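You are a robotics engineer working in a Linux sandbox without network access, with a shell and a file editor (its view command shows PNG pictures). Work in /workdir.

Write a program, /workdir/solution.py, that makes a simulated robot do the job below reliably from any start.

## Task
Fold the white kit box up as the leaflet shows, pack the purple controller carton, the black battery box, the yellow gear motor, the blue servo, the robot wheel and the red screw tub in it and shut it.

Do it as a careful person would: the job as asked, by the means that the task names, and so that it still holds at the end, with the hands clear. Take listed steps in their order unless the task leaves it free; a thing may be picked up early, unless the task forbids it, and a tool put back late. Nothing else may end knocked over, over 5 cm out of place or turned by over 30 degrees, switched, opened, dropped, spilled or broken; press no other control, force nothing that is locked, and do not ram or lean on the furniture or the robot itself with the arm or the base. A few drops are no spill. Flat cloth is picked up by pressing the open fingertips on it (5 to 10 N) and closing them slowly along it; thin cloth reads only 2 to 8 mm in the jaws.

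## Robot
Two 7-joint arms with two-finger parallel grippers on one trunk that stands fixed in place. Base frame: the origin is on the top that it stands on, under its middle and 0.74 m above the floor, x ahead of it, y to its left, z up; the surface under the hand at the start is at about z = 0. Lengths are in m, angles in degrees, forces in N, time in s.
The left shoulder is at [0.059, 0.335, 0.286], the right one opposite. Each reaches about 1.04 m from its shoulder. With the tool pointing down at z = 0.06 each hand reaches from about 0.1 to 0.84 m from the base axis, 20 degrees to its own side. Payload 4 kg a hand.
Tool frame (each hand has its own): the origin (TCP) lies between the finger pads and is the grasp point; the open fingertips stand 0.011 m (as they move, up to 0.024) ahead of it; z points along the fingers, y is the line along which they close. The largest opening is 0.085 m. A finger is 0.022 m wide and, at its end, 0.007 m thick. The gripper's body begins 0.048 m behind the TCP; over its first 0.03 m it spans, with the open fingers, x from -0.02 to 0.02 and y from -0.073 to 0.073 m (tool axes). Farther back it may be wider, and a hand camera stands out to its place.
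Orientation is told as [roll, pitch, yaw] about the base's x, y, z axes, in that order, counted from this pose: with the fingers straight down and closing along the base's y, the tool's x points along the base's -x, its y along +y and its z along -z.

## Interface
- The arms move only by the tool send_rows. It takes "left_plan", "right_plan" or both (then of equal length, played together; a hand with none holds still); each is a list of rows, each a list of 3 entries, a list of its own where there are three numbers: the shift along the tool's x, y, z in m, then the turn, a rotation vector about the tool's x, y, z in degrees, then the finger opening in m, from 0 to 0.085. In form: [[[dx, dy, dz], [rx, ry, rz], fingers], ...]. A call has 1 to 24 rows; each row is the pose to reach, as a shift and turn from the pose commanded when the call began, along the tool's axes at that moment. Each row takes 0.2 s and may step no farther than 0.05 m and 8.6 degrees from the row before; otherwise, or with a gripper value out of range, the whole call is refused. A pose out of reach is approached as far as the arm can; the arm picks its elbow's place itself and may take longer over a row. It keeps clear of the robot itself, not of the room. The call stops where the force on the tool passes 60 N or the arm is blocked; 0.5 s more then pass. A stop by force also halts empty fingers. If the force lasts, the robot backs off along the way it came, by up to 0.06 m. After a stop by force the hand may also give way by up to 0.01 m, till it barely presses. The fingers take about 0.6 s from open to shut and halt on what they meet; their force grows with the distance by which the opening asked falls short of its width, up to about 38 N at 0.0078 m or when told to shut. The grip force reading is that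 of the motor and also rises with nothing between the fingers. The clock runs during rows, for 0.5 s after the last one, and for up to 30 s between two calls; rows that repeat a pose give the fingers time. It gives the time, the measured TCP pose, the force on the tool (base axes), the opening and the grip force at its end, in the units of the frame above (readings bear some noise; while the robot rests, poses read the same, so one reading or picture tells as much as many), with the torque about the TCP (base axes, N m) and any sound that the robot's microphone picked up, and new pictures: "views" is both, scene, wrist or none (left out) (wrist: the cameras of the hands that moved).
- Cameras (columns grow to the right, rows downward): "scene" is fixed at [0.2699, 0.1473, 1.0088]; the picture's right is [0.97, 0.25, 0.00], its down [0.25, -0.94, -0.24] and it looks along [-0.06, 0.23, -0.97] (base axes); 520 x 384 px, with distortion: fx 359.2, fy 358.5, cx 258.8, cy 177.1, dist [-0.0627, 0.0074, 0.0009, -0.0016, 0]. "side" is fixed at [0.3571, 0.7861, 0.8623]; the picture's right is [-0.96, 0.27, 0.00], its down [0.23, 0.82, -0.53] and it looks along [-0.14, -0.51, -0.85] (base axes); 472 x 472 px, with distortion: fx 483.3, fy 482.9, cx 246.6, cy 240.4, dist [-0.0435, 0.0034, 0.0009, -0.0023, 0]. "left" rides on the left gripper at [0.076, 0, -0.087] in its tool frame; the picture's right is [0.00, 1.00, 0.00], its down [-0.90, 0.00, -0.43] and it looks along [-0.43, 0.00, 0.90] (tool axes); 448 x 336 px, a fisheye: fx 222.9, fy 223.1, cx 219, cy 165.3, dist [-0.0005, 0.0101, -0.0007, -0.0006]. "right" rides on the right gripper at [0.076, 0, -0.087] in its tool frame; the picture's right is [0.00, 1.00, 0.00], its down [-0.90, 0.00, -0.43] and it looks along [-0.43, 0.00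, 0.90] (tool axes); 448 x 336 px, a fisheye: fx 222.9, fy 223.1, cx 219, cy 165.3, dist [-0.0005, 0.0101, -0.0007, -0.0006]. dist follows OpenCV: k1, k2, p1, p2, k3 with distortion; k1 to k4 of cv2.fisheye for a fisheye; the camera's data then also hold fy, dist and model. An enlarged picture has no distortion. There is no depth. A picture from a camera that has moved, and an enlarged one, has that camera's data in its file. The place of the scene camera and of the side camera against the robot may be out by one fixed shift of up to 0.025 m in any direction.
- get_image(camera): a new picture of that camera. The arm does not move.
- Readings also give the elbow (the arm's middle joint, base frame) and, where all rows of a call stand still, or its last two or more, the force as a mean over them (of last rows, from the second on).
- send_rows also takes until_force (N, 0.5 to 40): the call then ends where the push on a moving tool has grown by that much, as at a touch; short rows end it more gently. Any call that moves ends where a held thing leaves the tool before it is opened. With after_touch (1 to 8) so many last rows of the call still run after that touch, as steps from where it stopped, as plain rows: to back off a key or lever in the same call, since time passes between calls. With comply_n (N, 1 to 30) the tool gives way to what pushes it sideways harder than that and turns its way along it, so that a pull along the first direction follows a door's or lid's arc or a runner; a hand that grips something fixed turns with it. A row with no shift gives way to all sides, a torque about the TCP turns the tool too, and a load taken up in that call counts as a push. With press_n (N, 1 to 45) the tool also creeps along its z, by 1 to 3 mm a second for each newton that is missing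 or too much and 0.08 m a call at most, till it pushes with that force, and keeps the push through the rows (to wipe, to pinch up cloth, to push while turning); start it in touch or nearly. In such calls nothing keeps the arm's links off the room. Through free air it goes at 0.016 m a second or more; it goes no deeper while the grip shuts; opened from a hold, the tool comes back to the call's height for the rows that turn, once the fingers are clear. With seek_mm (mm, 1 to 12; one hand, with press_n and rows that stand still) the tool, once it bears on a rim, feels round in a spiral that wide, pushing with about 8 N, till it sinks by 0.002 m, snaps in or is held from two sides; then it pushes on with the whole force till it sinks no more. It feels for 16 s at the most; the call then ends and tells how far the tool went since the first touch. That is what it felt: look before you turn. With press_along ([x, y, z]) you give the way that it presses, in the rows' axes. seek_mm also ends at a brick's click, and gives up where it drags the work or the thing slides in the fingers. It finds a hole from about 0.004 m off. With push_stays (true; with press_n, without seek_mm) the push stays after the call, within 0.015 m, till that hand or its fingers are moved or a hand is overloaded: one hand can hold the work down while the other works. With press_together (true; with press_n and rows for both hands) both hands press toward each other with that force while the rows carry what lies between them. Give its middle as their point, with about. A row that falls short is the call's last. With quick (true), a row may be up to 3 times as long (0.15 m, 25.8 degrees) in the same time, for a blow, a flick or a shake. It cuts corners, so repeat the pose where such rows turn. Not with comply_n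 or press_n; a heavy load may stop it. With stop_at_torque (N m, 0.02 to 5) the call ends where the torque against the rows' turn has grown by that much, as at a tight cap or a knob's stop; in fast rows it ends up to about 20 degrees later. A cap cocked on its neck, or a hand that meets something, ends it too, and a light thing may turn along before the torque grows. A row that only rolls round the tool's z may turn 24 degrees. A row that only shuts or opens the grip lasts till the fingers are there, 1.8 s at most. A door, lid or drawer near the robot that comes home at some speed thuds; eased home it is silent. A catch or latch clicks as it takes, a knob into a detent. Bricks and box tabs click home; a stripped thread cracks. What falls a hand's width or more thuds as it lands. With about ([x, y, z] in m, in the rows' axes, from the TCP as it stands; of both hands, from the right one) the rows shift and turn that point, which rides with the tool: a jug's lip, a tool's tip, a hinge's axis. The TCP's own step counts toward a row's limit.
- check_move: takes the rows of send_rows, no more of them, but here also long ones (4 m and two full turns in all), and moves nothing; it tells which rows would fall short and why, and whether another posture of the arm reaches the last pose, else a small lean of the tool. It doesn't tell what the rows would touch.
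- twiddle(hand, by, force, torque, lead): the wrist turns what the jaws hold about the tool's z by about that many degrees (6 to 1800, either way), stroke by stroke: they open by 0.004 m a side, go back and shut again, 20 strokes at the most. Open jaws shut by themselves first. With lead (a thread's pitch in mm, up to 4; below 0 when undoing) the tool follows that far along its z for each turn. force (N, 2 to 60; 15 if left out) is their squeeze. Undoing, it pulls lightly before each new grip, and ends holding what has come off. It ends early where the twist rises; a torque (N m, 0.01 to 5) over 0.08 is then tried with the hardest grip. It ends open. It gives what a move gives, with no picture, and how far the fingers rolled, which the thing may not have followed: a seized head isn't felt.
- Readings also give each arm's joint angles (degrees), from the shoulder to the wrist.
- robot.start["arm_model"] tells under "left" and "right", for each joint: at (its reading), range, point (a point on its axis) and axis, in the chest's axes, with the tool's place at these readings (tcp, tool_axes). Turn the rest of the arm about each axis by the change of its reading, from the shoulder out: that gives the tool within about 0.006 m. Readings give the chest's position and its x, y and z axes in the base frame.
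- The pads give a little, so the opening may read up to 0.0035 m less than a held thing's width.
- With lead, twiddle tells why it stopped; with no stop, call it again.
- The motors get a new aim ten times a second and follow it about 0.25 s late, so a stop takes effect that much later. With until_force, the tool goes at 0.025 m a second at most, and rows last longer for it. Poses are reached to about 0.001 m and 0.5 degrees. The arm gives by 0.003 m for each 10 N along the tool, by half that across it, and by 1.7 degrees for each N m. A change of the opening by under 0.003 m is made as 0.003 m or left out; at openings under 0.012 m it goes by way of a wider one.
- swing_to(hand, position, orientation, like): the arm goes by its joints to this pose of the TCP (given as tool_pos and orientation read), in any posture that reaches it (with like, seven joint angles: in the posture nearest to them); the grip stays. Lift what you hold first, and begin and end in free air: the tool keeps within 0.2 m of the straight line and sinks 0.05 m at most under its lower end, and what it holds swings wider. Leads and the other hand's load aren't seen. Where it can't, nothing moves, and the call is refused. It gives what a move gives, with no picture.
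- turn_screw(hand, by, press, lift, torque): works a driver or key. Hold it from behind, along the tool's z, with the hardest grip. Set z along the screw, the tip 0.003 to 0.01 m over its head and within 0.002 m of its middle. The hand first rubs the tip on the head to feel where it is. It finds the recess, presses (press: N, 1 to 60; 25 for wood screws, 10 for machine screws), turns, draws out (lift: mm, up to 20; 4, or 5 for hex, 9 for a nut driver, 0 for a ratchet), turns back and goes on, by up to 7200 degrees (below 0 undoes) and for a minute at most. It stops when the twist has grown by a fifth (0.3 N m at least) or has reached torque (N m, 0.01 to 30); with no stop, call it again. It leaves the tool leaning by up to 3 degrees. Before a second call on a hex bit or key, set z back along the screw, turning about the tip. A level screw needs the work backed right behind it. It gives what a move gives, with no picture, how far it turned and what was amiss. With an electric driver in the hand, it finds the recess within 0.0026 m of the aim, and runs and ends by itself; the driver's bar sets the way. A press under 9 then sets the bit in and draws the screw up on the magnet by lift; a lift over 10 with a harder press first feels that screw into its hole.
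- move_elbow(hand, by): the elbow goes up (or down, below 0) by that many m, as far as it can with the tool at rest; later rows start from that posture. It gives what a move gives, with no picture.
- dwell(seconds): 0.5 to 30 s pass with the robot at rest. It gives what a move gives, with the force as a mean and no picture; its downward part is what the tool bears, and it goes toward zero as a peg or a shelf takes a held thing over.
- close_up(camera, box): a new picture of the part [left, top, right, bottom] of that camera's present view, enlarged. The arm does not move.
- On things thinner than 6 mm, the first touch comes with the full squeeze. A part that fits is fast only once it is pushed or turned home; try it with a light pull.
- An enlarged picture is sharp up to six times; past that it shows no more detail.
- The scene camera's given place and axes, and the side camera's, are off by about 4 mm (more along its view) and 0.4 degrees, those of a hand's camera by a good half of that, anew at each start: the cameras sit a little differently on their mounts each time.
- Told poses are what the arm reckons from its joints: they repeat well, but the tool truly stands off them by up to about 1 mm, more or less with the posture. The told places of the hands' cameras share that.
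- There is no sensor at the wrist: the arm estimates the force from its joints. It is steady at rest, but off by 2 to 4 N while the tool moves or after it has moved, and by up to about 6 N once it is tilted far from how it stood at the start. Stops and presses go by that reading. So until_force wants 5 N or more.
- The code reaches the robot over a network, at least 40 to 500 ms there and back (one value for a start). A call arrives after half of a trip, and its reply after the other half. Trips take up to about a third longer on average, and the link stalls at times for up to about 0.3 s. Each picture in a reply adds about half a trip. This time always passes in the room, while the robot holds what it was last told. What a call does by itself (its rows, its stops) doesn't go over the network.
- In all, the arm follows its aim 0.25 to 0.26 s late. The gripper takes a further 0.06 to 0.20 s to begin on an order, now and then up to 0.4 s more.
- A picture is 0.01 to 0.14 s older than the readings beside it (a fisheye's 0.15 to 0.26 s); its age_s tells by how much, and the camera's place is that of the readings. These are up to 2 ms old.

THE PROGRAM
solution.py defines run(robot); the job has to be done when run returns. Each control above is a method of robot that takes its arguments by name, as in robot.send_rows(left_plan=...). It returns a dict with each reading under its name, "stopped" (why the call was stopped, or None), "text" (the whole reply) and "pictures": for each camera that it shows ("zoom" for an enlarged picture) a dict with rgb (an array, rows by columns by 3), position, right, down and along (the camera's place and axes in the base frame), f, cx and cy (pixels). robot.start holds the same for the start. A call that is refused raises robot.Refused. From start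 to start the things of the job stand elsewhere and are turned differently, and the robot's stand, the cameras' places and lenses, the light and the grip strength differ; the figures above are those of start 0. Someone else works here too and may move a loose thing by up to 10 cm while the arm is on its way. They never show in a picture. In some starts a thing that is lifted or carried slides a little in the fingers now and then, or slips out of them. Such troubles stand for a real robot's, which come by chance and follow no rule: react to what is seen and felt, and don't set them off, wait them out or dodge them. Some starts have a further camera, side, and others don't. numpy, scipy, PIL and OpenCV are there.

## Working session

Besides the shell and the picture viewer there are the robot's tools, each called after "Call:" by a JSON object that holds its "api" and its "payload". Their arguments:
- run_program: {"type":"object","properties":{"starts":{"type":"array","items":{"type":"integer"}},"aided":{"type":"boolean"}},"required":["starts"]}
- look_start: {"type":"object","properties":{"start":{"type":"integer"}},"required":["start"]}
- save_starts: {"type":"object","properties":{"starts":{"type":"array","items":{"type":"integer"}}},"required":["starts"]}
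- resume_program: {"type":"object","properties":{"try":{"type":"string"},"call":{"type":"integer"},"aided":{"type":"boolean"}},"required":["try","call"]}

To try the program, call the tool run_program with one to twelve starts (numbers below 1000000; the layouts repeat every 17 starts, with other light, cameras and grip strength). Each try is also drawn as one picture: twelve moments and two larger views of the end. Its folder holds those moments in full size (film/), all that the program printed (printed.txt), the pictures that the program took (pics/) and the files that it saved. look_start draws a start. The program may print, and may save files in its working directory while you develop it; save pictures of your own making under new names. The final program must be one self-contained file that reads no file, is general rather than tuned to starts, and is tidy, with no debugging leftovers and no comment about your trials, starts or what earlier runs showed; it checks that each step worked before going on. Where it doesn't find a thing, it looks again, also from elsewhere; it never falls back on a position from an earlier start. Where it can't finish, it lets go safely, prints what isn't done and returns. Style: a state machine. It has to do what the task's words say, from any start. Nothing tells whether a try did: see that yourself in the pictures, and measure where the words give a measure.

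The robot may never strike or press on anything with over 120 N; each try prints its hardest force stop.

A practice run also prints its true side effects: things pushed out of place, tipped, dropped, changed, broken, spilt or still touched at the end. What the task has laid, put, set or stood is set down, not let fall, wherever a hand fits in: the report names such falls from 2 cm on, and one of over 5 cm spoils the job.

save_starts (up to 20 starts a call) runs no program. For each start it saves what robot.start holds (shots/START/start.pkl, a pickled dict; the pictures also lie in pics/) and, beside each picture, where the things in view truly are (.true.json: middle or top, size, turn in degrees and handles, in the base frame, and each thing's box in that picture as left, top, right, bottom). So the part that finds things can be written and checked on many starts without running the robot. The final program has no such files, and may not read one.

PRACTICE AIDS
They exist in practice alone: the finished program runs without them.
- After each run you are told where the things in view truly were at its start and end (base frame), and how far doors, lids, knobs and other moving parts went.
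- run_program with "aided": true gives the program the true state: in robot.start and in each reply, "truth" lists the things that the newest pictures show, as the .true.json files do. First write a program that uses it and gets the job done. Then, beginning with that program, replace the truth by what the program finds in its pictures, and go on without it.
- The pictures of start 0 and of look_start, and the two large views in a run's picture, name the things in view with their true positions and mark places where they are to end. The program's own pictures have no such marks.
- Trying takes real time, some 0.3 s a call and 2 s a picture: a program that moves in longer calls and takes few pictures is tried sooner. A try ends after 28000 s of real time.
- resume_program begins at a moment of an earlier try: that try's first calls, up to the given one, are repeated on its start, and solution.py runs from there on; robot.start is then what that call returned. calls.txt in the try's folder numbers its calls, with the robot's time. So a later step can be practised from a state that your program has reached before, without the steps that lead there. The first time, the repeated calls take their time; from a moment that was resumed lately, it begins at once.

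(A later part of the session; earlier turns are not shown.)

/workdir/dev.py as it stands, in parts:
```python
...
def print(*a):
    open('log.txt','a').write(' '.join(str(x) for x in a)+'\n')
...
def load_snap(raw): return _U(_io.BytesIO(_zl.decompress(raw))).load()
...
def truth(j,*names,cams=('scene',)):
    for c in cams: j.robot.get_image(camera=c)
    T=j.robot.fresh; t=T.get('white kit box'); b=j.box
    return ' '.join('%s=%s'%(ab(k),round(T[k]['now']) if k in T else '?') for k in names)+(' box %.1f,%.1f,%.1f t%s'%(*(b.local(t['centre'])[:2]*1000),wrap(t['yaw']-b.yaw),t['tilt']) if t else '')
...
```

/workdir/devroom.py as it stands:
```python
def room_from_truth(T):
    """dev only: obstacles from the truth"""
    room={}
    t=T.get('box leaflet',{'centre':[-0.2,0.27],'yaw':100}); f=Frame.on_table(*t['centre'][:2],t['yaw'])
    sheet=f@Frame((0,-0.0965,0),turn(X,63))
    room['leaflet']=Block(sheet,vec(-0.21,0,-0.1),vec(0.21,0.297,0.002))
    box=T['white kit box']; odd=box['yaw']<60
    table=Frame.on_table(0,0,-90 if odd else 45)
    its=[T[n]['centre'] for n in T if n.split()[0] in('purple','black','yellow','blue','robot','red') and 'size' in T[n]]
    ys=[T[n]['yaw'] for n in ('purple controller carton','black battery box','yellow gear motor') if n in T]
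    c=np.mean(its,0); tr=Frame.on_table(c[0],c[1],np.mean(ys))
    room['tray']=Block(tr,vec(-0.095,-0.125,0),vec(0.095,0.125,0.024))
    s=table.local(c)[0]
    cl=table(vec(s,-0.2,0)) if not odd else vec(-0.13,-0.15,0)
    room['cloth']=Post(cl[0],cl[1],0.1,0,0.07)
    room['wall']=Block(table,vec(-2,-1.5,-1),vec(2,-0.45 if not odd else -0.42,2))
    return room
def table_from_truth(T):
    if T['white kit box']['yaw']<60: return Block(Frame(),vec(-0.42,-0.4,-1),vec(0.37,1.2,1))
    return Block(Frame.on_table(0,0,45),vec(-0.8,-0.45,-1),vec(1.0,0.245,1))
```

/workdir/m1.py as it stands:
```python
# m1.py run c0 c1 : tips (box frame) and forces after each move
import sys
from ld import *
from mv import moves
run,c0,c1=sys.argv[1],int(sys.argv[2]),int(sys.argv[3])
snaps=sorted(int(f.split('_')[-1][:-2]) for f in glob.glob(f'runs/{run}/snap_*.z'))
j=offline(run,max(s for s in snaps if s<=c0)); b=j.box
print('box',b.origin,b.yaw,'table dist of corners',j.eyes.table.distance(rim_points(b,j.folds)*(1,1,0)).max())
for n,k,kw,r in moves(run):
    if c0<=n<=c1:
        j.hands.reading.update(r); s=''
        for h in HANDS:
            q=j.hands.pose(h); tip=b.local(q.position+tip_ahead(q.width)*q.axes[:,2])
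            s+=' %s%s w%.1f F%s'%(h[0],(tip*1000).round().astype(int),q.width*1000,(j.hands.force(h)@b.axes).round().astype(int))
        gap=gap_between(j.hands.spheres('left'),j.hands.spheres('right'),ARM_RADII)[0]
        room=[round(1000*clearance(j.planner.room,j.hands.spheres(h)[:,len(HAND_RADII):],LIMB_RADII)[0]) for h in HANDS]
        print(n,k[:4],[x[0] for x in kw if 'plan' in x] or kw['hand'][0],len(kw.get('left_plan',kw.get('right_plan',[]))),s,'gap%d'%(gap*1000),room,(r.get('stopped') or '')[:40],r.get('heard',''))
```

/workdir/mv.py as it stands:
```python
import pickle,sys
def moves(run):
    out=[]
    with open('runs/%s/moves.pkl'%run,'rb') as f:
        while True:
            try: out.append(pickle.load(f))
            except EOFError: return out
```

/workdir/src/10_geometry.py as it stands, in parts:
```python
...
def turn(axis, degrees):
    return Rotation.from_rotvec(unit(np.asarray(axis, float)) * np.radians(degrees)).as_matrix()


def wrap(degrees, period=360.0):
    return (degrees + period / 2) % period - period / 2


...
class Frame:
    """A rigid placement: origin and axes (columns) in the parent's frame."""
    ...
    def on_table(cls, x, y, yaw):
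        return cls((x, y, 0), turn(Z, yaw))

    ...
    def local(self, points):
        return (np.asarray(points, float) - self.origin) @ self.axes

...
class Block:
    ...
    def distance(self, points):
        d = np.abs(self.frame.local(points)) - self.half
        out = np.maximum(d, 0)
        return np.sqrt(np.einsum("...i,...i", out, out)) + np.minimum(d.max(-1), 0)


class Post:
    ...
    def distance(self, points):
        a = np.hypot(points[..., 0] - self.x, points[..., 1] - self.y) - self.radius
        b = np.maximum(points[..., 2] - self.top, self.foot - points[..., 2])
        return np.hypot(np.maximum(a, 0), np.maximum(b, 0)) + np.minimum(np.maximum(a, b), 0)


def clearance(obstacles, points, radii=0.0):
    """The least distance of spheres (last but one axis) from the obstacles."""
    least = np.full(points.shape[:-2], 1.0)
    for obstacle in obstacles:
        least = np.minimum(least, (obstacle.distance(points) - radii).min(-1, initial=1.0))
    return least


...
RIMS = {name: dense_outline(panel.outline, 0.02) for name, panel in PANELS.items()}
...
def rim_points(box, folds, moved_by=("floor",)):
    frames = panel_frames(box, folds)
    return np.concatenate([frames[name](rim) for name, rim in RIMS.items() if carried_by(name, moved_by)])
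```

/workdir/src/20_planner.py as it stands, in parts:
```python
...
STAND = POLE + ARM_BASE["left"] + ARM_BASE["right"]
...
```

```bash
cd /workdir && for d in runs/*_start{17,34,0,51}; do [ -f $d/log.txt ] && grep -q "FOLD lid" $d/log.txt && { echo $d; grep -A1 "FOLD lid\|FOLD back\|FOLD right wing\|FOLD left wing\|FOLD tuck" $d/log.txt | grep -o "FOLD [a-z ]* t=[0-9]* call=[0-9]* m[-0-9]* .\|box [-0-9,]*" | tr '\n' ' '; echo; }; done; grep -A1 "^FOLD" runs/060_start51/log.txt | grep -o "FOLD [a-z ]* t=[0-9]* call=[0-9]* m[-0-9]* .\|box [-0-9,]*" | tr '\n' ' '; cat sim.py
```

```text
FOLD left side t=77 call=40 m7 r box 223,255,134 FOLD right side t=151 call=70 m12 r box 27,131,153 FOLD left front ear t=183 call=85 m10 r box 27,131,153 FOLD left back ear t=262 call=118 m7 r box 36,198,159 FOLD right back ear t=318 call=143 m5 r box 35,181,153 FOLD right front ear t=407 call=184 m3 r box -8,137,163 FOLD front wall t=487 call=211 m13 l box 105,146,132 FOLD inner wall t=593 call=248 m-1 l box 281,252,107 FOLD tuck flap t=646 call=271 m17 r box 281,254,108 FOLD left wing t=681 call=287 m12 l box 284,253,107 FOLD right wing t=742 call=314 m11 r box 294,263,136 FOLD back wall t=804 call=341 m3 l box 301,274,137 import os; os.environ['OMP_NUM_THREADS']='1'; os.environ['OPENBLAS_NUM_THREADS']='1'
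exec(open('/workdir/ld.py').read())
OUT=[]
def print(*a): OUT.append('!'+' '.join(map(str,a))+'!')
class Fake:
    class Refused(Exception): pass
    def __init__(s,st):
        s.start=st; s.arms={h:Arm(h,st) for h in HANDS}; s.q={h:np.radians(st[h+'_joint angles']) for h in HANDS}; s.w={h:0.085 for h in HANDS}; s.t=0; s.n=0; s.T={}; s.job=None; s.worst={}
        s.aim={h:s.fk(h) for h in HANDS}
    def fk(s,h): return tuple(a[0] for a in s.arms[h].forward(s.q[h][None])[:2])
    def reply(s,**k):
        r=dict(stopped=None,time=s.t,**k); s.n+=1
        for h in HANDS:
            p,a=s.fk(h); w=s.w[h]; j=s.job
            if j.step in KINDS and w==0 and (j.held or p[2]<0.05): w=KINDS[j.step].width
            r.update({h+'_tool_pos':p,h+'_orientation':Rotation.from_matrix(a@TOOL_DOWN).as_euler('xyz',degrees=True),h+'_width':w,h+'_joint angles':np.degrees(s.q[h]),h+'_wrist_force':[0,0,0]})
        return r
    def hit(s,what):
        S={h:s.arms[h].spheres(s.q[h][None],s.w[h]) for h in HANDS}; j=s.job
        g={'arms':gap_between(S['left'],S['right'],ARM_RADII)[0]}
        for h in HANDS:
            g['stand']=min(g.get('stand',1),clearance(POLE+ARM_BASE[OTHER[h]],S[h],ARM_RADII)[0])
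            for n,o in j.planner.things.items():
                if n!='tray' or j.step not in KINDS: g[n]=min(g.get(n,1),clearance([o],S[h],ARM_RADII)[0])
        for n,v in g.items():
            if v<-0.004 and os.environ.get('DBG'):
                _print(n,j.step,what,round(v*1000),{h:np.degrees(s.q[h]).round() for h in HANDS}); _print([(c.hand,c.room,np.degrees(c.joints).round()) for c in j.plan[1:] if c]); _tb.print_stack(limit=7); sys.exit()
            if v<0.001: s.worst[n,ab(j.step or 'x'),what]=min(s.worst.get((n,ab(j.step or 'x'),what),1),v)
    def send_rows(s,**k):
        plans={h:k[h+'_plan'] for h in HANDS if h+'_plan' in k}; base=dict(s.aim); extra={}
        for i in range(len(next(iter(plans.values())))):
            for h,rows in plans.items():
                sh,tw,w=rows[i]; p=base[h][0]+base[h][1]@sh; a=base[h][1]@Rotation.from_rotvec(tw,degrees=True).as_matrix()
                q=np.clip(s.arms[h].refine(s.q[h],p,a),-JOINT_LIMITS-0.02,JOINT_LIMITS+0.02)
                for _ in range(6):
                    q2=s.arms[h].refine(q,p,a)
                    if (np.abs(q2)<JOINT_LIMITS+0.02).all(): q=q2; break
                    q=np.clip(q2,-JOINT_LIMITS+0.05,JOINT_LIMITS-0.05)
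                s.q[h]=q; s.w[h]=w; s.aim[h]=(p,a)
                if np.linalg.norm(s.fk(h)[0]-p)>0.004: extra={'out of reach':1}; s.aim[h]=s.fk(h)
            s.t+=0.2
            if i%2==0: s.hit('rows')
        s.t+=0.8; return s.reply(**extra)
    def swing_to(s,hand,position,orientation,like):
        q=s.arms[hand].refine(np.radians(like),np.array(position),Rotation.from_euler('xyz',orientation,degrees=True).as_matrix()@TOOL_DOWN); q0=s.q[hand]
        for f in np.linspace(0,1,12): s.q[hand]=q0+f*(q-q0); s.hit('swing')
        s.t+=1+np.degrees(np.abs(q-q0).max())/18; s.aim[hand]=s.fk(hand); return s.reply()
class FakeEyes(Eyes):
    def look(s,*c): return [None]*len(c)
    def find_all(s,v): s.tracker.put_box(s.box0,0.0005); s.table,s.tray=s.R['table'],s.R['tray']; return True
    def obstacles(s,v): return s.R['things']
    def follow_box(s,views,outcomes=None,reach=0):
        t=s.tracker; d=min(t.doubt(),0.004)*0.4; t.put_box(t.box.moved(*s.rng.normal(0,1,3)*(d,d,d*200)),0.0003); t.cov[3:15,3:15]*=0; t.cov+=1e-9*np.eye(len(t.cov)); t.cov[3:18,3:18]=1e-5*np.eye(15)
        if outcomes: s.votes=s.votes*0; s.votes[-1]=999
        return 'seen'
    def find_item(s,name,views,near=None,reach=0):
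        j=s.robot.job
        if np.linalg.norm(near-j.box.origin)<0.08 and j.step==name and j.tries[name]: s.true[name]=j.box@slot_of(KINDS[name])
        if name not in j.todo: s.true[name]=j.box@slot_of(KINDS[name])
        s.items[name]=s.true[name]; return True
def simulate(i,seed=0):
    k=27 if i%17==10 else i; st=lib.start(k); T=lib.truth(k); r=Fake(st); j=r.job=Job(r); OUT.clear(); fr=lambda t:Frame.on_table(*t['centre'][:2],t['yaw'])
    j.planner.random=np.random.default_rng(seed)
    e=j.eyes=FakeEyes(r,j.hands); e.R=load_snap(open(f'/workdir/rooms/{i%17}.z','rb').read()); e.rng=np.random.default_rng(seed); e.box0=fr(T['white kit box']); e.true={n:fr(T[n]) for n in KINDS}
    h=e.R['things']['heaps']; e.R['things']['heaps']=Heaps((h.field<0)&(np.linalg.norm(MAP_GRID-e.R['tray'].origin,axis=-1)<0.42)&(clearance(STAND+[e.R['things']["leaflet's foot"]],MAP_GRID[:,:,None])>0.07),0.08)
    def logged(n):
        f=getattr(j,n)
        def g():
            if n=='fold': OUT.append('%s:%s%d'%(ab(j.step),j.plan[1].hand[0],j.plan[0]*1000))
            if n in('slide','fold','fetch','stow'): j.snap=snap_of(j)
            if n=='lock': j.hands.clicks=2
            b=j.box; t0=time.process_time()
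            try: res=f()
            except Trouble:
                open(f'/workdir/runs/sim/snap_{i*100+seed}.z','wb').write(j.snap); raise
            if n=='slide': OUT.append('[%d,%d,%d %ds]'%(*(j.box.origin[:2]*100),j.box.yaw,time.process_time()-t0) if apart(b,j.box,FLOOR_CORNERS)>0.001 else '[none]')
            if n=='give_up': open(f'/workdir/runs/sim/snap_{i*100+seed}.z','wb').write(j.snap)
            if n=='fetch': OUT.append('+')
            return res
        setattr(j,n,g)
    for n in ('slide','fold','fetch','stow','lock','give_up'): logged(n)
    t0=time.process_time(); j.run()
    _print(i,seed,'OK' if not j.todo else 'FAIL','t=%d cpu=%d'%(r.t,time.process_time()-t0),' '.join(OUT[:-1])[:700],{' '.join(k):round(v*1000) for k,v in r.worst.items()} or '',flush=True)
os.makedirs('/workdir/runs/sim',exist_ok=True)
if __name__=='__main__':
    for a in sys.argv[1:]: simulate(*map(int,a.split(':')))
```

```bash
cd /workdir && cat > q13.py <<'E'
from ld import *
for i in range(17):
    k=27 if i==10 else i; T=lib.truth(k); R=load_snap(open(f'/workdir/rooms/{i}.z','rb').read()); tb=R['table'].frame
    fr=lambda t:Frame.on_table(*t['centre'][:2],t['yaw'])
    b=fr(T['white kit box']); lf=R['things']["leaflet's foot"].frame; tr=R['tray']
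    if tb.local(lf.origin)[1]>0: tb=Frame(tb.origin,tb.axes@turn(Z,180))
    f=lambda F:'%4d %4d %4d'%(*(tb.local(F.origin)[:2]*1000),wrap(F.yaw-tb.yaw))
    rim=b(rim_points(Frame(),{}))
    print('%2d'%i,'robot',f(Frame()),'| box',f(b),'| leaf',f(lf),'| tray',f(tr),'| gaps',[int(R['things'][n].distance(rim).min()*1000) for n in ("leaflet's foot",'tray')],int(clearance(STAND,b(RIMS['floor']+0.01*Z))*1000), R['table'].half[:2].round(2))
E
python3 q13.py; for s in 57 59 61 62 63 64 65; do ./F.sh 060 start$s | cut -c1-400; done
```

```text
 0 robot -146   77  -44 | box  190   92   89 | leaf   68 -168  172 | tray  491  138  176 | gaps [4, 12] 28 [0.76 0.35]
 1 robot -348   79  -45 | box  118  107   82 | leaf  114 -233  178 | tray  484  176 -161 | gaps [81, 64] 92 [0.76 0.34]
 2 robot -351   81  -45 | box  148  119   72 | leaf  128 -193 -177 | tray  466  142 -177 | gaps [32, 16] 137 [0.75 0.35]
 3 robot -349   81  -45 | box  113  130   85 | leaf  142 -148 -172 | tray  487  164  166 | gaps [9, 70] 78 [0.75 0.35]
 4 robot -358   81  -45 | box  114  127   64 | leaf   86 -180 -167 | tray  469  142  173 | gaps [4, 49] 114 [0.75 0.35]
 5 robot -118   79  -45 | box   56   59   81 | leaf   57 -193  171 | tray  398  164  175 | gaps [0, 45] 55 [0.68 0.34]
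 6 robot -245   81  -45 | box  165  103  101 | leaf  132 -202  176 | tray  478  158 -177 | gaps [7, 24] 45 [0.76 0.35]
 7 robot -406   81  -45 | box   55  135   98 | leaf   80 -172  178 | tray  420  162 -172 | gaps [35, 82] 59 [0.7  0.35]
 8 robot -150   76  -45 | box  164   78   95 | leaf  100 -201 -180 | tray  474  153  167 | gaps [19, 0] 41 [0.76 0.34]
 9 robot -143   79  -45 | box  160   94   99 | leaf  147 -170 -170 | tray  469  139  174 | gaps [8, 5] 28 [0.76 0.35]
10 robot  343  -21   90 | box  165  117   78 | leaf   52 -194 -167 | tray  470  171  178 | gaps [6, 10] 10 [0.77 0.35]
11 robot -144   79  -45 | box  161   76   79 | leaf  101 -212 -174 | tray  504  160  171 | gaps [7, 41] 35 [0.76 0.34]
12 robot  -44   79  -45 | box  118   89   79 | leaf   61 -175  169 | tray  458  131 -179 | gaps [19, 45] 36 [0.75 0.35]
13 robot  -44   77  -45 | box  126   84   68 | leaf  173 -220 -179 | tray  495  153 -164 | gaps [25, 73] 34 [0.76 0.35]
14 robot -249   79  -45 | box  177  119   79 | leaf   95 -185  178 | tray  489  165  165 | gaps [41, 9] 55 [0.75 0.34]
15 robot -344   84  -45 | box  144  114   98 | leaf   43 -152 -174 | tray  490  151  166 | gaps [1, 26] 92 [0.76 0.35]
16 robot -148   76  -44 | box  123   55   94 | leaf   94 -223 -179 | tray  472  152  169 | gaps [22, 46] 63 [0.76 0.35]
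# runs/060_start57 
  NO SIDE
 survey:@0 ls@25 slide:@44 rs@54 lbe@69 rfe@85 lfe@101 slide:@117 rbe@127 fw@143 iw@158 lock:@166 
  sound click, click
 slide:@178 rw@189 lw@208 tf@223 bw@237 seek:@254 +pcc@258 +ygm@276 +bs@294 +rw@313 +rst@333 slide:@352 +bbb@362 count:@383 l@387 
  The box is folded, packed and shut.
  END t=781
# runs/060_start59 
  NO SIDE
 survey:@0 slide:@25 ls@45 slide:@64 slide:@73 rs@82 slide:@98 lbe@111 
  !!-> FAILED lbe=22/? pinch 0.0057 moved 4,3  votes [-1862 -1223  -509     0  -238  -538  -154]
 lfe@136 lbe@152 slide:@168 rfe@177 rbe@193 fw@210 slide:@226 iw@239 lock:@247 
  sound click, click
 slide:@259 
  ?risc seen box 106,139,-52 d0.9 err 0.0,-4.7,-0.2
 lw@271 
  ?lerisc seen box 106,139,-52 d0.6 err -0.1,-3.7,-0.2
 tf@290 rw@304 bw@319 seek:@344 +bbb@348 slide:@373 +ygm@383 seek:@392 +pcc@396 +ygm@415 +bs@435 slide:@454 +rw@464 +rst@483 count:@504 slide:@508 l@518 
  The box is folded, packed and shut.
  END t=1100
# runs/060_start61 
  NO SIDE
 survey:@0 rs@24 slide:@40 ls@52 rbe@68 rfe@84 lfe@100 
  !!-> FAILED lfe=11/? pinch 0.0024 moved 7,-1  votes [-1185  -645  -139     0  -196  -302  -217]
 lfe@116 slide:@132 lbe@142 fw@158 slide:@173 iw@183 lock:@192 
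  stopped send_rows stopped in row 20 (right hand): the held thing left the tool; the commanded pose is now the measured one
  sound click, click
 tf@206 rw@220 slide:@235 lw@244 bw@259 seek:@276 +rst@280 +ygm@297 +pcc@317 +bbb@336 +rw@358 +bs@375 count:@392 l@396 
  The box is folded, packed and shut.
  END t=848
# runs/060_start62 
  NO SIDE
 survey:@0 ls@33 slide:@51 rs@62 rfe@78 slide:@93 lbe@104 lfe@122 slide:@144 rbe@154 slide:@174 fw@184 iw@200 lock:@210 
  inner wall: the inner wall has not gone down between the jaws
 recover:@212 
  !!-> FAILED fw=48/? wt=28/? iw=11/? pinch None moved 4,0  votes [     0  -8088 -10991 -15732]
 iw@220 lock:@228 
  inner wall: the inner wall has not gone down between the jaws
 recover:@230 
  !!-> FAILED fw=49/? wt=28/? iw=11/? pinch None moved 6,1  votes [     0  -7431 -10453 -15647]
 slide:@238 iw@250 lock:@260 
  sound click, click
 lw@272 rw@288 tf@303 bw@317 seek:@344 slide:@348 +ygm@361 +pcc@380 +bbb@399 +bs@419 +rst@438 +rw@460 
  stopped send_rows stopped in row 4 (left hand): the force on the tool changed by as much as was asked; the commanded pose now lies on the row's line, as far along as the tool got
 count:@481 
  ?item box left False [0.175, 0.196, 0.011]
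 l@490 
  The box is folded, packed and shut.
  END t=1047
# runs/060_start63 survey:@0 slide:@32 ls@48 slide:@65 slide:@74 
  move None
 rs@74 slide:@96 lfe@106 rbe@127 slide:@144 rfe@153 slide:@171 lbe@184 slide:@202 fw@211 slide:@232 iw@243 lock:@255 
  sound click, click
 lw@268 slide:@286 rw@296 tf@312 slide:@334 bw@346 seek:@374 +rst@379 +ygm@399 +bbb@418 
  stopped send_rows stopped in row 3 (right hand): the force on the tool changed by as much as was asked; the commanded pose now lies on the row's line, as far along as the tool got
 seek:@425 +rw@430 +bbb@453 +bs@474 +pcc@496 count:@518 l@523 
  The box is folded, packed and shut.
  END t=1224
# runs/060_start64 
  NO SIDE
 survey:@0 slide:@26 ls@40 slide:@56 rs@65 lfe@88 slide:@104 lbe@114 rfe@130 rbe@148 fw@166 slide:@182 iw@193 lock:@204 
  sound click, click
 lw@216 slide:@233 tf@242 slide:@256 slide:@265 rw@274 slide:@291 bw@302 seek:@325 +bbb@330 
  ?item box right True err -4.5,-1.1,0
 +ygm@349 +rst@368 +bs@387 +rw@411 
  ?lesc seen box -21,177,82 d1.6 err 0.1,-5.6,0.5 lbe=89/97
 slide:@440 +pcc@450 count:@474 l@478 
  The box is folded, packed and shut.
  END t=1012
# runs/060_start65 
  NO SIDE
 survey:@0 ls@28 slide:@52 rs@61 rfe@76 lbe@92 slide:@108 lfe@119 rbe@135 fw@151 iw@166 lock:@174 
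  sound click, click
 rw@186 slide:@202 
  ?risc seen box 242,237,-4 d1.0 err 0.4,-3.8,0.3
 tf@211 lw@225 bw@240 seek:@257 +ygm@261 
  stopped send_rows stopped in row 4 (left hand): the force on the tool changed by as much as was asked; the commanded pose now lies on the row's line, as far along as the tool got
 +pcc@279 +bs@296 +rw@313 +rst@331 slide:@350 +bbb@361 count:@383 l@387 
  !!-> FAILED bw=90/? ld=77/? tf=81/? pinch None moved 3,-1  votes [-31282 -15633 -13100  -9747  -6717  -4587  -1723      0]
 l@409 
  lerisc lost box 253,229,0 d1.0 err 0.7,2.7,0.3 ld=77/91 tf=81/89
 l@419 
  The box is folded, packed and shut.
  END t=943
```

```bash
cd /workdir && cp -r src src_bak8 && cat src/40_motion.py && cat ed.py
```

```text
# ---------------------------------------------------------------- moving the hands

MOST_ROWS, ROW_TURN, TOUCH_FORCE = 24, 8.0, 12


def between(a, b, share):
    twist = Rotation.from_matrix(a.axes.T @ b.axes).as_rotvec()
    return Pose(a.position + (b.position - a.position) * share, a.axes @ Rotation.from_rotvec(twist * share).as_matrix(),
                a.width + (b.width - a.width) * share, b.pace)


def rows_needed(a, b):
    twist = np.degrees(Rotation.from_matrix(a.axes.T @ b.axes).magnitude())
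    way = np.linalg.norm(b.position - a.position) + abs(b.width - a.width) / 2
    return max(1, int(np.ceil(max(way / b.pace, twist / ROW_TURN) - 1e-6)))


class Hands:
    """Both arms: what they read, what they were last told, and how they get about."""

    def __init__(self, robot, planner):
        self.robot, self.planner = robot, planner
        self.reading, self.aim, self.clicks = dict(robot.start), {}, 0
        for hand in HANDS:
            self.aim[hand] = self.pose(hand)

    def note(self, reply):
        self.reading.update(reply)
        self.clicks += str(reply.get("heard", "")).count("click")
        return reply

    def pose(self, hand):
        axes = Rotation.from_euler("xyz", self.reading[hand + "_orientation"], degrees=True).as_matrix() @ TOOL_DOWN
        return Pose(np.array(self.reading[hand + "_tool_pos"]), axes, np.clip(self.width(hand), 0, WIDEST))

    def width(self, hand):
        return self.reading[hand + "_width"]

    def force(self, hand):
        return np.array(self.reading[hand + "_wrist_force"])

    def joints(self):
        return {hand: np.radians(self.reading[hand + "_joint angles"]) for hand in HANDS}

    def spheres(self, hand):
        return self.planner.arms[hand].spheres(self.joints()[hand][None], self.pose(hand).width)

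    def settle(self, hand):
        self.aim[hand] = self.pose(hand)._replace(width=self.aim[hand].width)

    def follow(self, ways, may_stop=False, **options):
        """Take the hands through their lists of poses together; True unless the robot stopped on the way.

        A stop also ends the other hand's push, so that is taken up again where the way goes on."""
        rows, last = [], {hand: self.aim[hand] for hand in ways}
        for goals in zip(*ways.values()):
            goals = {hand: self.loaded(hand, goal) for hand, goal in zip(ways, goals)}
            count = max(rows_needed(last[hand], goal) for hand, goal in goals.items())
            rows += [{hand: between(last[hand], goal, (i + 1) / count) for hand, goal in goals.items()}
                     for i in range(count)]
            last = goals
        while rows:
            batch = rows[:MOST_ROWS]
            plans = {hand + "_plan": [self.row(self.aim[hand], row[hand]) for row in batch] for hand in ways}
            reply = self.note(self.robot.send_rows(**plans, **options))
            self.aim.update(batch[-1])
            stop, short = reply["stopped"] or "", any("out of reach" in key for key in reply)
            if not stop and not short:
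                rows = rows[MOST_ROWS:]
                continue
            idle = {hand: [self.aim[hand]] for hand in HANDS if hand not in ways}
            for hand in HANDS if stop else ways:
                self.settle(hand)
            if may_stop and not short:
                return False
            if "left the tool" not in stop:
                raise Trouble(stop or "a pose is out of reach")
            self.follow(idle)
            rest = rows[int(re.search(r"row (\d+)", stop).group(1)):] or rows[-1:]
            return self.follow({hand: [row[hand] for row in rest] for hand in ways}, **options)
        return True

    @staticmethod
    def row(origin, pose):
        shift = origin.axes.T @ (pose.position - origin.position)
        twist = Rotation.from_matrix(origin.axes.T @ pose.axes).as_rotvec(degrees=True)
        return [shift.round(5).tolist(), twist.round(3).tolist(), float(np.clip(pose.width, 0, WIDEST))]

    def shift(self, hand, by, pace=FAST, **options):
        aim = self.aim[hand]
        return self.follow({hand: [aim._replace(position=aim.position + by, pace=pace)]}, **options)

    def set_jaws(self, hand, width):
        if abs(width - self.aim[hand].width) > 0.002:
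            self.follow({hand: [self.aim[hand]._replace(width=width, pace=FAST)]})

    def feel_down(self, hand, pose):
        """Go down to a pose unless something is in the way; gives the height that was left."""
        self.follow({hand: [pose]}, may_stop=True, until_force=TOUCH_FORCE)
        return self.aim[hand].position[2] - pose.position[2]

    def give(self, hand):
        return self.planner.arms[hand].give(self.joints()[hand])

    def push(self, hand):
        """The force that the hand puts on things, from how far it stays behind its aim."""
        return np.linalg.solve(self.give(hand), self.aim[hand].position - self.pose(hand).position)

    def loaded(self, hand, pose):
        """The aim at which the hand bears straight down at a pose with its load."""
        return pose._replace(position=pose.position - pose.load * self.give(hand) @ Z, load=0.0) if pose.load else pose

    def swing(self, hand, joints, splits=2):
        """Swing to a posture; where the arm finds no way, take it in halves and at last by rows."""
        position, axes = (a[0] for a in self.planner.arms[hand].forward(joints[None])[:2])
        angles = Rotation.from_matrix(axes @ TOOL_DOWN).as_euler("xyz", degrees=True)
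        try:
            reply = self.note(self.robot.swing_to(hand=hand, position=position.tolist(), orientation=angles.tolist(),
                                                  like=np.degrees(joints).round(2).tolist()))
        except self.robot.Refused:
            if not splits:
                self.follow({hand: [Pose(position, axes, self.aim[hand].width, 0.025)]})
                return
            self.swing(hand, (self.joints()[hand] + joints) / 2, splits - 1)
            self.swing(hand, joints, splits - 1)
            return
        self.settle(hand)
        if reply["stopped"]:
            raise Trouble(reply["stopped"])

    def itinerary(self, goals, widths, obstacles, keep_off):
        """Swings, one arm at a time, that end in the goal postures with an idle arm clear of the work."""
        now, idle = self.joints(), [hand for hand in HANDS if hand not in goals]
        in_the_way = [hand for hand in idle if gap_between(self.spheres(hand), keep_off[OTHER[hand]], ARM_RADII) < 0.03]
        rests = {hand: self.planner.rests(hand, now, obstacles, np.r_[self.spheres(OTHER[hand]), keep_off[OTHER[hand]]])
                 for hand in HANDS}
        beginnings = [[]] + [[(hand, rests[hand][rank])] for rank in range(3) for hand in HANDS if rank < len(rests[hand])]
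        beginnings += [[(hand, rests[hand][-1]) for hand in order] for order in (HANDS, HANDS[::-1]) if all(rests.values())]
        orders = [first + [(hand, goals[hand]) for hand in order] for first in beginnings for order in itertools.permutations(goals)
                  if set(in_the_way) <= set(dict(first)) and not (first and first[-1][0] == order[0] and len(goals) > 1)]
        for rounds in (0, 40, 400):
            for order in orders:
                joints, swings = dict(now), []
                for hand, goal in order:
                    other = self.planner.arms[OTHER[hand]].spheres(joints[OTHER[hand]][None], widths[OTHER[hand]])
                    postures = Router(self.planner, hand, joints[hand], goal, widths[hand], obstacles, other).route(rounds)
                    if postures is None:
                        break
                    joints[hand] = goal
                    swings.append((hand, postures))
                else:
                    return swings
        raise Trouble("no free way for the arms")

    def bring(self, choices, frame, obstacles):
        """Take the hands to where their strokes begin."""
        starts = {choice.hand: choice.stroke.placed(frame).poses()[0] for choice in choices}
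        goals = {c.hand: self.planner.arms[c.hand].refine(c.joints[0], *starts[c.hand][:2]) for c in choices}
        widths = {hand: max(self.pose(hand).width, starts.get(hand, self.aim[hand]).width) for hand in HANDS}
        keep_off = {**{hand: self.spheres(hand) for hand in HANDS}, **{choice.hand: choice.spheres for choice in choices}}
        try:
            for hand, postures in self.itinerary(goals, widths, obstacles, keep_off):
                for joints in postures:
                    if np.abs(joints - self.joints()[hand]).max() > 0.03:
                        self.swing(hand, joints)
            self.follow({hand: [pose._replace(pace=FAST)] for hand, pose in starts.items()})
        except Trouble:
            for hand, goal in goals.items():
                self.planner.shunned[hand].append(goal)
            raise


def sub(p,*pairs):
    p='/workdir/src/'+[f for f in __import__('os').listdir('/workdir/src') if f.startswith(p)][0] if p[0].isdigit() else p
    s=open(p).read()
    for a,b in pairs:
        assert s.count(a)==1,(p,a,s.count(a)); s=s.replace(a,b)
    open(p,'w').write(s)
```

```bash
cd /workdir && cat src/38_tracking.py; grep -n "FOLD lid" -A40 runs/060_start65/log.txt | cut -c1-200
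```

```text
# ---------------------------------------------------------------- following the box

CAMERAS = ("scene", "side", "left", "right")
CREASES = [name for name in PANELS if name != "floor"]
MOUNT_SPREAD = {"scene": (0.013, 0.45), "side": (0.013, 0.45), "left": (0.0025, 0.25), "right": (0.0025, 0.25)}
POSTURE_SPREAD = {"scene": (0.0003, 0.01), "side": (0.0003, 0.01), "left": (0.0005, 0.08), "right": (0.0005, 0.08)}


def edge_samples():
    """Points along the panels' edges: their panel, place and direction."""
    names, points, tangents = [], [], []
    for name, panel in PANELS.items():
        rim = dense_outline(panel.outline, 0.008)
        steps = np.roll(rim, -1, 0) - rim
        long = np.linalg.norm(steps, axis=1) > 0.004
        names += [name] * long.sum()
        points.append((rim + steps / 2)[long])
        tangents.append(unit(steps[long]))
    return names, np.concatenate(points), np.concatenate(tangents)


EDGE_PANELS, EDGE_POINTS, EDGE_TANGENTS = edge_samples()
EDGE_CARRIED = np.array([[carried_by(name, [crease]) for crease in CREASES] for name in EDGE_PANELS])


def six(spread):
    return np.repeat([spread[0], np.radians(spread[1])], 3)


class Tracker:
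    """The box's place, its creases and the cameras' mounts, fitted together to the card's outline on the table."""

    def __init__(self):
        self.state = np.zeros(3 + len(CREASES) + 6 * len(CAMERAS))
        self.cov = np.diag(np.r_[np.ones(3), np.full(len(CREASES), np.radians(0.7)),
                                 np.ravel([six(MOUNT_SPREAD[camera]) for camera in CAMERAS])] ** 2)
        self.fast = set()

    @property
    def box(self):
        return Frame.on_table(*self.state[:2], np.degrees(self.state[2]))

    @property
    def folds(self):
        return dict(zip(CREASES, np.degrees(self.state[3:])))

    def doubt(self, crease=None):
        """How unsure a crease's angle is, or else the place of the card's far ends."""
        spread = np.sqrt(np.diag(self.cov))
        return np.degrees(spread[3 + CREASES.index(crease)]) if crease else np.linalg.norm(spread[:3] * (1, 1, 0.2))

    def reset(self, index, value, spread):
        self.state[index], self.cov[index], self.cov[:, index] = value, 0, 0
        self.cov[index, index] = spread ** 2

    def put_box(self, frame, spread):
        for index, value in enumerate((*frame.origin[:2], np.radians(frame.yaw))):
            self.reset(index, value, spread * (5 if index == 2 else 1))

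    def put_folds(self, folds, spread):
        for name, angle in folds.items():
            self.reset(3 + CREASES.index(name), np.radians(angle), np.radians(spread))

    def fasten(self, folds):
        self.put_folds(folds, 0.2)
        self.fast |= set(folds)

    def loosen(self, shift, bend):
        bends = np.radians([0 if name in self.fast else bend if abs(angle) > 3 else 0.3 * bend
                            for name, angle in self.folds.items()])
        self.cov += np.diag(np.r_[shift, shift, 5 * shift, bends, np.tile(six((0.00005, 0.005)), len(CAMERAS))] ** 2)

    @staticmethod
    def mount_index(view):
        return 3 + len(CREASES) + 6 * CAMERAS.index(view.camera) + np.arange(6)

    def aim(self, view, extra=0.0):
        error = self.state[self.mount_index(view)] + extra
        view.frame = view.told @ Frame(error[:3], Rotation.from_rotvec(error[3:]).as_matrix())

    def edges(self):
        """The edge samples in the base frame: places, directions, their panels' normals, and how the state moves them."""
        frames, box = panel_frames(self.box, self.folds), self.box
        axes = np.array([frames[name].axes for name in EDGE_PANELS])
        points = np.einsum("nij,nj->ni", axes, EDGE_POINTS) + [frames[name].origin for name in EDGE_PANELS]
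        pivots = np.array([frames[name].axes @ np.cross(PANELS[name].outward, Z) for name in CREASES])
        centres = np.array([frames[name](PANELS[name].crease) for name in CREASES])
        bending = np.cross(pivots, points[:, None] - centres) * EDGE_CARRIED[..., None]
        sliding = np.stack([X + 0 * points, Y + 0 * points, np.cross(Z, points - box.origin)], 1)
        return points, np.einsum("nij,nj->ni", axes, EDGE_TANGENTS), axes[:, :, 2], np.concatenate([sliding, bending], 1)

    @staticmethod
    def measure(view, card, outlines, edges, reach):
        """For the outline's samples that a view shows: how far outside the seen edge lies (px), and the slopes of that."""
        points, tangents, faces, motions = edges
        local = view.frame.local(points)
        pixels = view.lens(local)
        slopes = np.stack([view.lens(local + 1e-4 * axis) - pixels for axis in np.eye(3)], -1) / 1e-4
        along = unit(np.einsum("nij,nj->ni", slopes, tangents @ view.frame.axes))
        normals = along[:, ::-1] * (1, -1)
        thickness = np.abs(dot(normals, np.einsum("nij,nj->ni", slopes, faces @ view.frame.axes))) * CARD / 2
        mask = view.mask(outlines).astype(np.float32)
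        covered = [view.sample(mask, (pixels + side * 2.5 * normals)[None], 1.0)[0] for side in (1, -1)]
        normals = normals * np.sign(covered[1] - covered[0])[:, None]
        keep = np.flatnonzero((np.abs(covered[1] - covered[0]) > 0.9) & (local[:, 2] > 0.03))
        if not len(keep):
            return np.zeros(0), np.zeros((0, motions.shape[1] + 6)), np.zeros(0)
        offsets = np.arange(-reach - 3, reach + 3.1, 0.5)
        line = pixels[keep, None] + (thickness[keep, None] + offsets)[..., None] * normals[keep, None]
        profile = sum(view.sample(view.contrast, line + aside * along[keep, None]) for aside in (-1.5, 0, 1.5)) / 3
        rise = np.gradient(profile, axis=1)
        inside, outside = view.sample(card, line), view.sample(view.green, line)
        valid = (inside[:, :-12] > 0.3) & (outside[:, 12:] > 0.3)
        strength = np.where(valid, rise[:, 6:-6], 0) * np.exp(-0.5 * (offsets[6:-6] / reach) ** 2)
        found = strength.max(1) > 0.008
        window = strength.argmax(1)[:, None] + 6 + np.arange(-4, 5)
        peak = np.take_along_axis(rise, window, 1)
        peak = np.maximum(peak - 0.4 * peak[:, 4:5], 0) + 1e-9
        misses = (dot(peak, offsets[window]) / peak.sum(1))[found]
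        keep = keep[found]
        pull = np.einsum("ni,nij->nj", normals[keep], slopes[keep])
        slope = np.c_[np.einsum("nj,nkj->nk", pull @ view.frame.axes.T, motions[keep]), -pull, np.cross(pull, local[keep])]
        return misses, slope, np.hypot(0.5, 0.0005 * np.linalg.norm(pull, axis=1))

    def update(self, judge):
        """Take a judge's views in; gives the number of edge samples that fit."""
        seen = list(judge.evidence("card"))
        size, own = len(self.state), 3 + len(CREASES)
        prior = np.r_[self.state, np.zeros(6 * len(seen))]
        trust = np.diag(np.r_[np.zeros(size), np.ravel([six(POSTURE_SPREAD[view.camera]) for view, _ in seen]) ** -2.0])
        trust[:size, :size] = np.linalg.inv(self.cov)
        state = prior.copy()
        for reach in (11, 8, 6, 4, 3, 2.5, 2.5):
            information, gradient, fitting = trust.copy(), trust @ (prior - state), 0
            edges, outlines = self.edges(), box_shape(self.folds).placed(self.box)
            for k, (view, card) in enumerate(seen):
                posture = size + 6 * k + np.arange(6)
                self.aim(view, state[posture])
                misses, slope, noise = self.measure(view, card, outlines, edges, reach)
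                index, slope = np.r_[:own, self.mount_index(view), posture], np.c_[slope, slope[:, own:]]
                weights = 0.3 / noise ** 2 / (1 + (misses / (0.4 * reach)) ** 2) ** 2
                information[np.ix_(index, index)] += (slope.T * weights) @ slope
                gradient[index] += slope.T @ (weights * misses)
                fitting += np.sum(np.abs(misses) < 1.2)
            cov = np.linalg.inv(information)
            state += cov @ gradient
            self.state = state[:size].copy()
        self.cov = cov[:size, :size]
        return fitting


145:FOLD lid t=827 call=387 m14 l z[-0.4 -0.2] x[ 0.9 -0.1] @[-10 250] | r z[0.  0.5] x[ 0.  -0.8] @[  0 -72]
146-     lerisc seen box 252,229,0 d0.7 err -0.9,-0.0,-0.4 
147-     le seen box 252,229,0 d1.1 err -0.7,-0.1,-0.4 
148-SHUT lid t=850 call=396 
149-CHECK lid t=888 call=405 
150-     lerisc seen box 253,229,0 d0.9 err 0.7,2.7,0.3 ld=77/91 tf=81/89
151-   -> FAILED bw=90/? ld=77/? tf=81/? pinch None moved 3,-1  votes [-31282 -15633 -13100  -9747  -6717  -4587  -1723      0]
152:FOLD lid t=890 call=409 m19 l z[-0.4 -0.6] x[ 0.9 -0.3] @[-10  37] | r z[0.  0.5] x[ 0.  -0.8] @[  0 -72]
153-     lerisc lost box 253,229,0 d1.0 err 0.7,2.7,0.3 ld=77/91 tf=81/89
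154-     lesc seen box 253,229,0 d0.8 err 0.2,2.5,0.3 ld=77/91 tf=81/89
155:FOLD lid t=904 call=419 m19 l z[-0.4 -0.6] x[ 0.9 -0.3] @[-10  37] | r z[0.  0.5] x[ 0.  -0.8] @[  0 -72]
156-     lerisc seen box 253,229,0 d0.7 err 0.6,2.9,0.3 ld=78/91 tf=80/89
157-     le seen box 252,229,0 d2.1 err -0.6,2.4,0.2 bw=95/88 ld=84/91 tf=80/89
158-SHUT lid t=914 call=427 
159-CHECK lid t=943 call=434 
160-     lerisc seen box 254,229,0 d1.1 err 1.8,2.1,0.4 ld=83/92 tf=76/88
161-   -> OK bw=90/? ld=83/92 tf=76/88 pinch None moved 0,0  votes [-26840 -11772 -11557  -9041  -6526  -4504  -1615      0]
162-The box is folded, packed and shut.
163-END t=943
```

```bash
cd /workdir && grep -n "FOLD front wall" -A32 runs/060_start62/log.txt | cut -c1-200; python3 m1.py 060_start62 207 214; python3 m1.py 060_start62 228 231; python3 m1.py 060_start62 259 263
```

```text
60:FOLD front wall t=386 call=184 m10 r z[-0.2  0. ] x[0. 1.] @[   0 -207] | l z[-0.5 -0.5] x[-0.7  0.7] @[-30  50]
61-     rilesc seen box 174,171,-5 d0.6 err 0.1,-1.0,-0.3 rbe=88/94
62-     ri seen box 173,171,-5 d1.0 err -0.3,-1.0,-0.3 rbe=88/94
63-CHECK front wall t=418 call=197 
64-     lerisc seen box 173,171,-5 d0.8 err 0.7,-1.6,-0.4 wt=27/18 iw=10/22 rbe=88/94
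65-   -> OK fw=43/41 wt=27/18 iw=10/22 rbe=88/94 pinch 0.0 moved 1,0  votes [-4101 -2799 -1708 -2956     0]
66-FOLD inner wall t=418 call=200 m12 l z[-0.2  0. ] x[1. 0.] @[  60 -120] | r z[0.3 0.2] x[-1.  0.] @[-15  45]
67-     lerisc seen box 173,171,-5 d0.6 err 0.6,-1.6,-0.4 wt=27/18 iw=10/22 rbe=88/94
68-     le seen box 173,171,-5 d1.1 err 0.5,-1.7,-0.3 iw=11/22 rbe=88/94
69-LOCK inner wall t=436 call=210 
70-inner wall: the inner wall has not gone down between the jaws
71-RECOVER inner wall t=446 call=212 
72-CHECK inner wall t=455 call=216 
73-     lerisc seen box 172,166,-4 d0.7 err -0.1,-1.8,0.3 wt=28/18 iw=11/22
74-   -> FAILED fw=48/? wt=28/? iw=11/? pinch None moved 4,0  votes [     0  -8088 -10991 -15732]
75-FOLD inner wall t=456 call=220 m11 l z[0. 0.] x[1. 0.] @[  60 -120] | r z[0.3 0.2] x[-1.  0.] @[-15  45]
76-     lerisc seen box 172,166,-4 d0.7 err -0.1,-2.0,0.4 wt=28/18 iw=12/22 rbe=88/94
77-     le seen box 172,165,-4 d1.1 err -0.0,-2.3,0.4 iw=12/22 rbe=88/94
78-LOCK inner wall t=466 call=228 
79-inner wall: the inner wall has not gone down between the jaws
80-RECOVER inner wall t=475 call=230 
81-CHECK inner wall t=484 call=234 
82-     lerisc seen box 171,160,-4 d0.7 err -0.0,-1.2,-0.2 wt=28/18 iw=11/22
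83-   -> FAILED fw=49/? wt=28/? iw=11/? pinch None moved 6,1  votes [     0  -7431 -10453 -15647]
84-SLIDE inner wall t=486 call=238 
85-     move ('right', {'wall': 'right side'}, 15, array([0.11 , 0.152]), -54)
86-     risc seen box 172,160,-4 d0.7 err 0.1,-1.1,-0.1 wt=28/18 iw=12/22
87-     risc seen box 109,152,-54 d0.8 err 0.9,-1.3,-0.2 wt=27/18 iw=11/22
88-   cpu slide 14
89-FOLD inner wall t=519 call=250 m7 r z[0.2 0. ] x[-1.  0.] @[ -30 -120] | l z[-0.1 -0.6] x[ 1. -0.] @[ 0 50]
90-     rilesc seen box 108,152,-54 d0.6 err 0.6,-1.8,-0.2 wt=27/18 iw=11/22
91-     ri seen box 109,152,-54 d1.1 err 0.8,-1.8,-0.0 wt=28/18 iw=12/22
92-LOCK inner wall t=538 call=260 
box [0.1736 0.1713 0.    ] -5.411500525643818 table dist of corners -0.0019167074858701394
209 send ['r'] 8  l[  61 -157  132] w14.0 F[ 0 -1  1] r[-16  45   3] w0.0 F[ 0 -3 21] gap57 [207, 150]  
211 send ['l'] 24  l[ 60 -90  71] w62.0 F[-2 -3  3] r[-16  46   3] w0.0 F[ 0 -3 21] gap57 [206, 150]  
212 send ['l'] 14  l[ 60 -67  50] w51.2 F[-3 -4  6] r[-16  46   3] w0.0 F[ 0 -3 21] gap48 [203, 150]  
213 send ['l'] 1  l[ 62 -68  58] w74.1 F[-2 -3  2] r[-15  46   3] w0.0 F[ 0 -1 20] gap47 [205, 150]  
214 send ['l'] 7  l[ 67 -65 135] w71.3 F[-1 -2 -1] r[-15  46   3] w0.0 F[ 0 -1 20] gap52 [259, 150]  
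box [0.1727 0.1662 0.    ] -4.6547694547031995 table dist of corners -0.0036212884158420278
229 send ['l'] 24  l[ 61 -90  69] w62.0 F[ 1 -2  2] r[-14  44   3] w0.0 F[ 1 -2 20] gap45 [240, 150]  
230 send ['l'] 14  l[ 61 -68  48] w50.8 F[ 0 -6  7] r[-14  44   3] w0.0 F[ 0 -4 21] gap29 [238, 150]  
231 send ['l'] 1  l[ 61 -70  56] w73.2 F[ 1 -6  1] r[-14  44   3] w0.0 F[ 1 -1 20] gap32 [239, 150]  
box [0.1095 0.1525 0.    ] -54.17298258042053 table dist of corners -0.1201886375496764
259 send ['l'] 6  l[ 1 49  4] w0.0 F[ 2 -3 14] r[ -30 -157  132] w14.0 F[0 1 0] gap181 [211, 138]  
261 send ['r'] 24  l[ 0 49  4] w0.0 F[ 2 -3 14] r[-30 -90  71] w61.6 F[2 0 2] gap89 [211, 141]  
262 send ['r'] 14  l[ 0 49  4] w0.0 F[ 1 -2 14] r[-31 -65  49] w48.0 F[ 1 -1  1] gap69 [211, 142]  
263 send ['r'] 20  l[ 0 48  4] w0.0 F[ 2 -6 14] r[-30 -73  19] w6.4 F[4 3 3] gap72 [211, 145]  
```

```bash
cd /workdir && cat e23.py; for d in runs/060_start{51,57,59,61,63,64,65}; do c=$(grep -m1 "^LOCK" $d/log.txt | sed 's/.*call=//'); python3 m1.py ${d#runs/} $((c+2)) $((c+2)) | tail -1 | cut -c1-120; done
```

```text
def dev_hook(j):
    f=j.hands.follow; names=['front wall','wall top','inner wall']
    def follow(ways,**k):
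        (h,way),*more=ways.items()
        if more or not j.unchecked or h!=j.plan[1].hand or len(way)<3: return f(ways,**k)
        for i,p in enumerate(way):
            f({h:[p]},**k)
            if i<2 and p.position[2]>0.085 or i and p.width<0.01 and way[i-1].width<0.01: continue
            q=j.hands.pose(h); tip=j.box.local(q.position+tip_ahead(q.width)*q.axes[:,2])
            log('  %s %2d tip %s w%.1f F%s'%(h[0],i,(tip*1000).round().astype(int),q.width*1000,(j.hands.push(h)@j.box.axes).round().astype(int)),truth(j,*names,cams=(j.plan[1].hand,)))
        return True
    j.hands.follow=follow
    c=j.check
    def check():
        n=j.unchecked; r=c()
        if n=='inner wall': raise Enough
        return r
    j.check=check
TRACE_ALL=False
259 send ['l'] 14  l[  1 -65  49] w50.0 F[-2  0  3] r[-39  35   4] w0.0 F[ 1  1 21] gap46 [314, 120]  
168 send ['r'] 14  l[40 36  2] w0.0 F[ 0 -1 19] r[-60 -64  50] w48.4 F[ 1 -2  1] gap67 [306, 142]  
249 send ['l'] 14  l[ 61 -66  48] w48.9 F[ 0 -2  1] r[-14  44   4] w0.0 F[-1 -2 24] gap49 [247, 124]  
194 send ['r'] 14  l[40 36  2] w0.0 F[ 1 -2 19] r[-30 -63  49] w48.0 F[ 0 -1  4] gap43 [292, 252]  
257 send ['r'] 14  l[-15  45   2] w0.0 F[-1 -2 17] r[ 62 -65  46] w46.4 F[ 0 -2  2] gap27 [268, 34]  
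206 send ['r'] 14  l[-15  45   2] w0.0 F[ 1 -1 19] r[ 29 -64  48] w48.4 F[ 1 -1  1] gap24 [318, 91]  
176 send ['r'] 14  l[41 34  2] w0.0 F[ 3  0 15] r[-60 -66  47] w50.0 F[-1 -2  4] gap63 [311, 138]  
```

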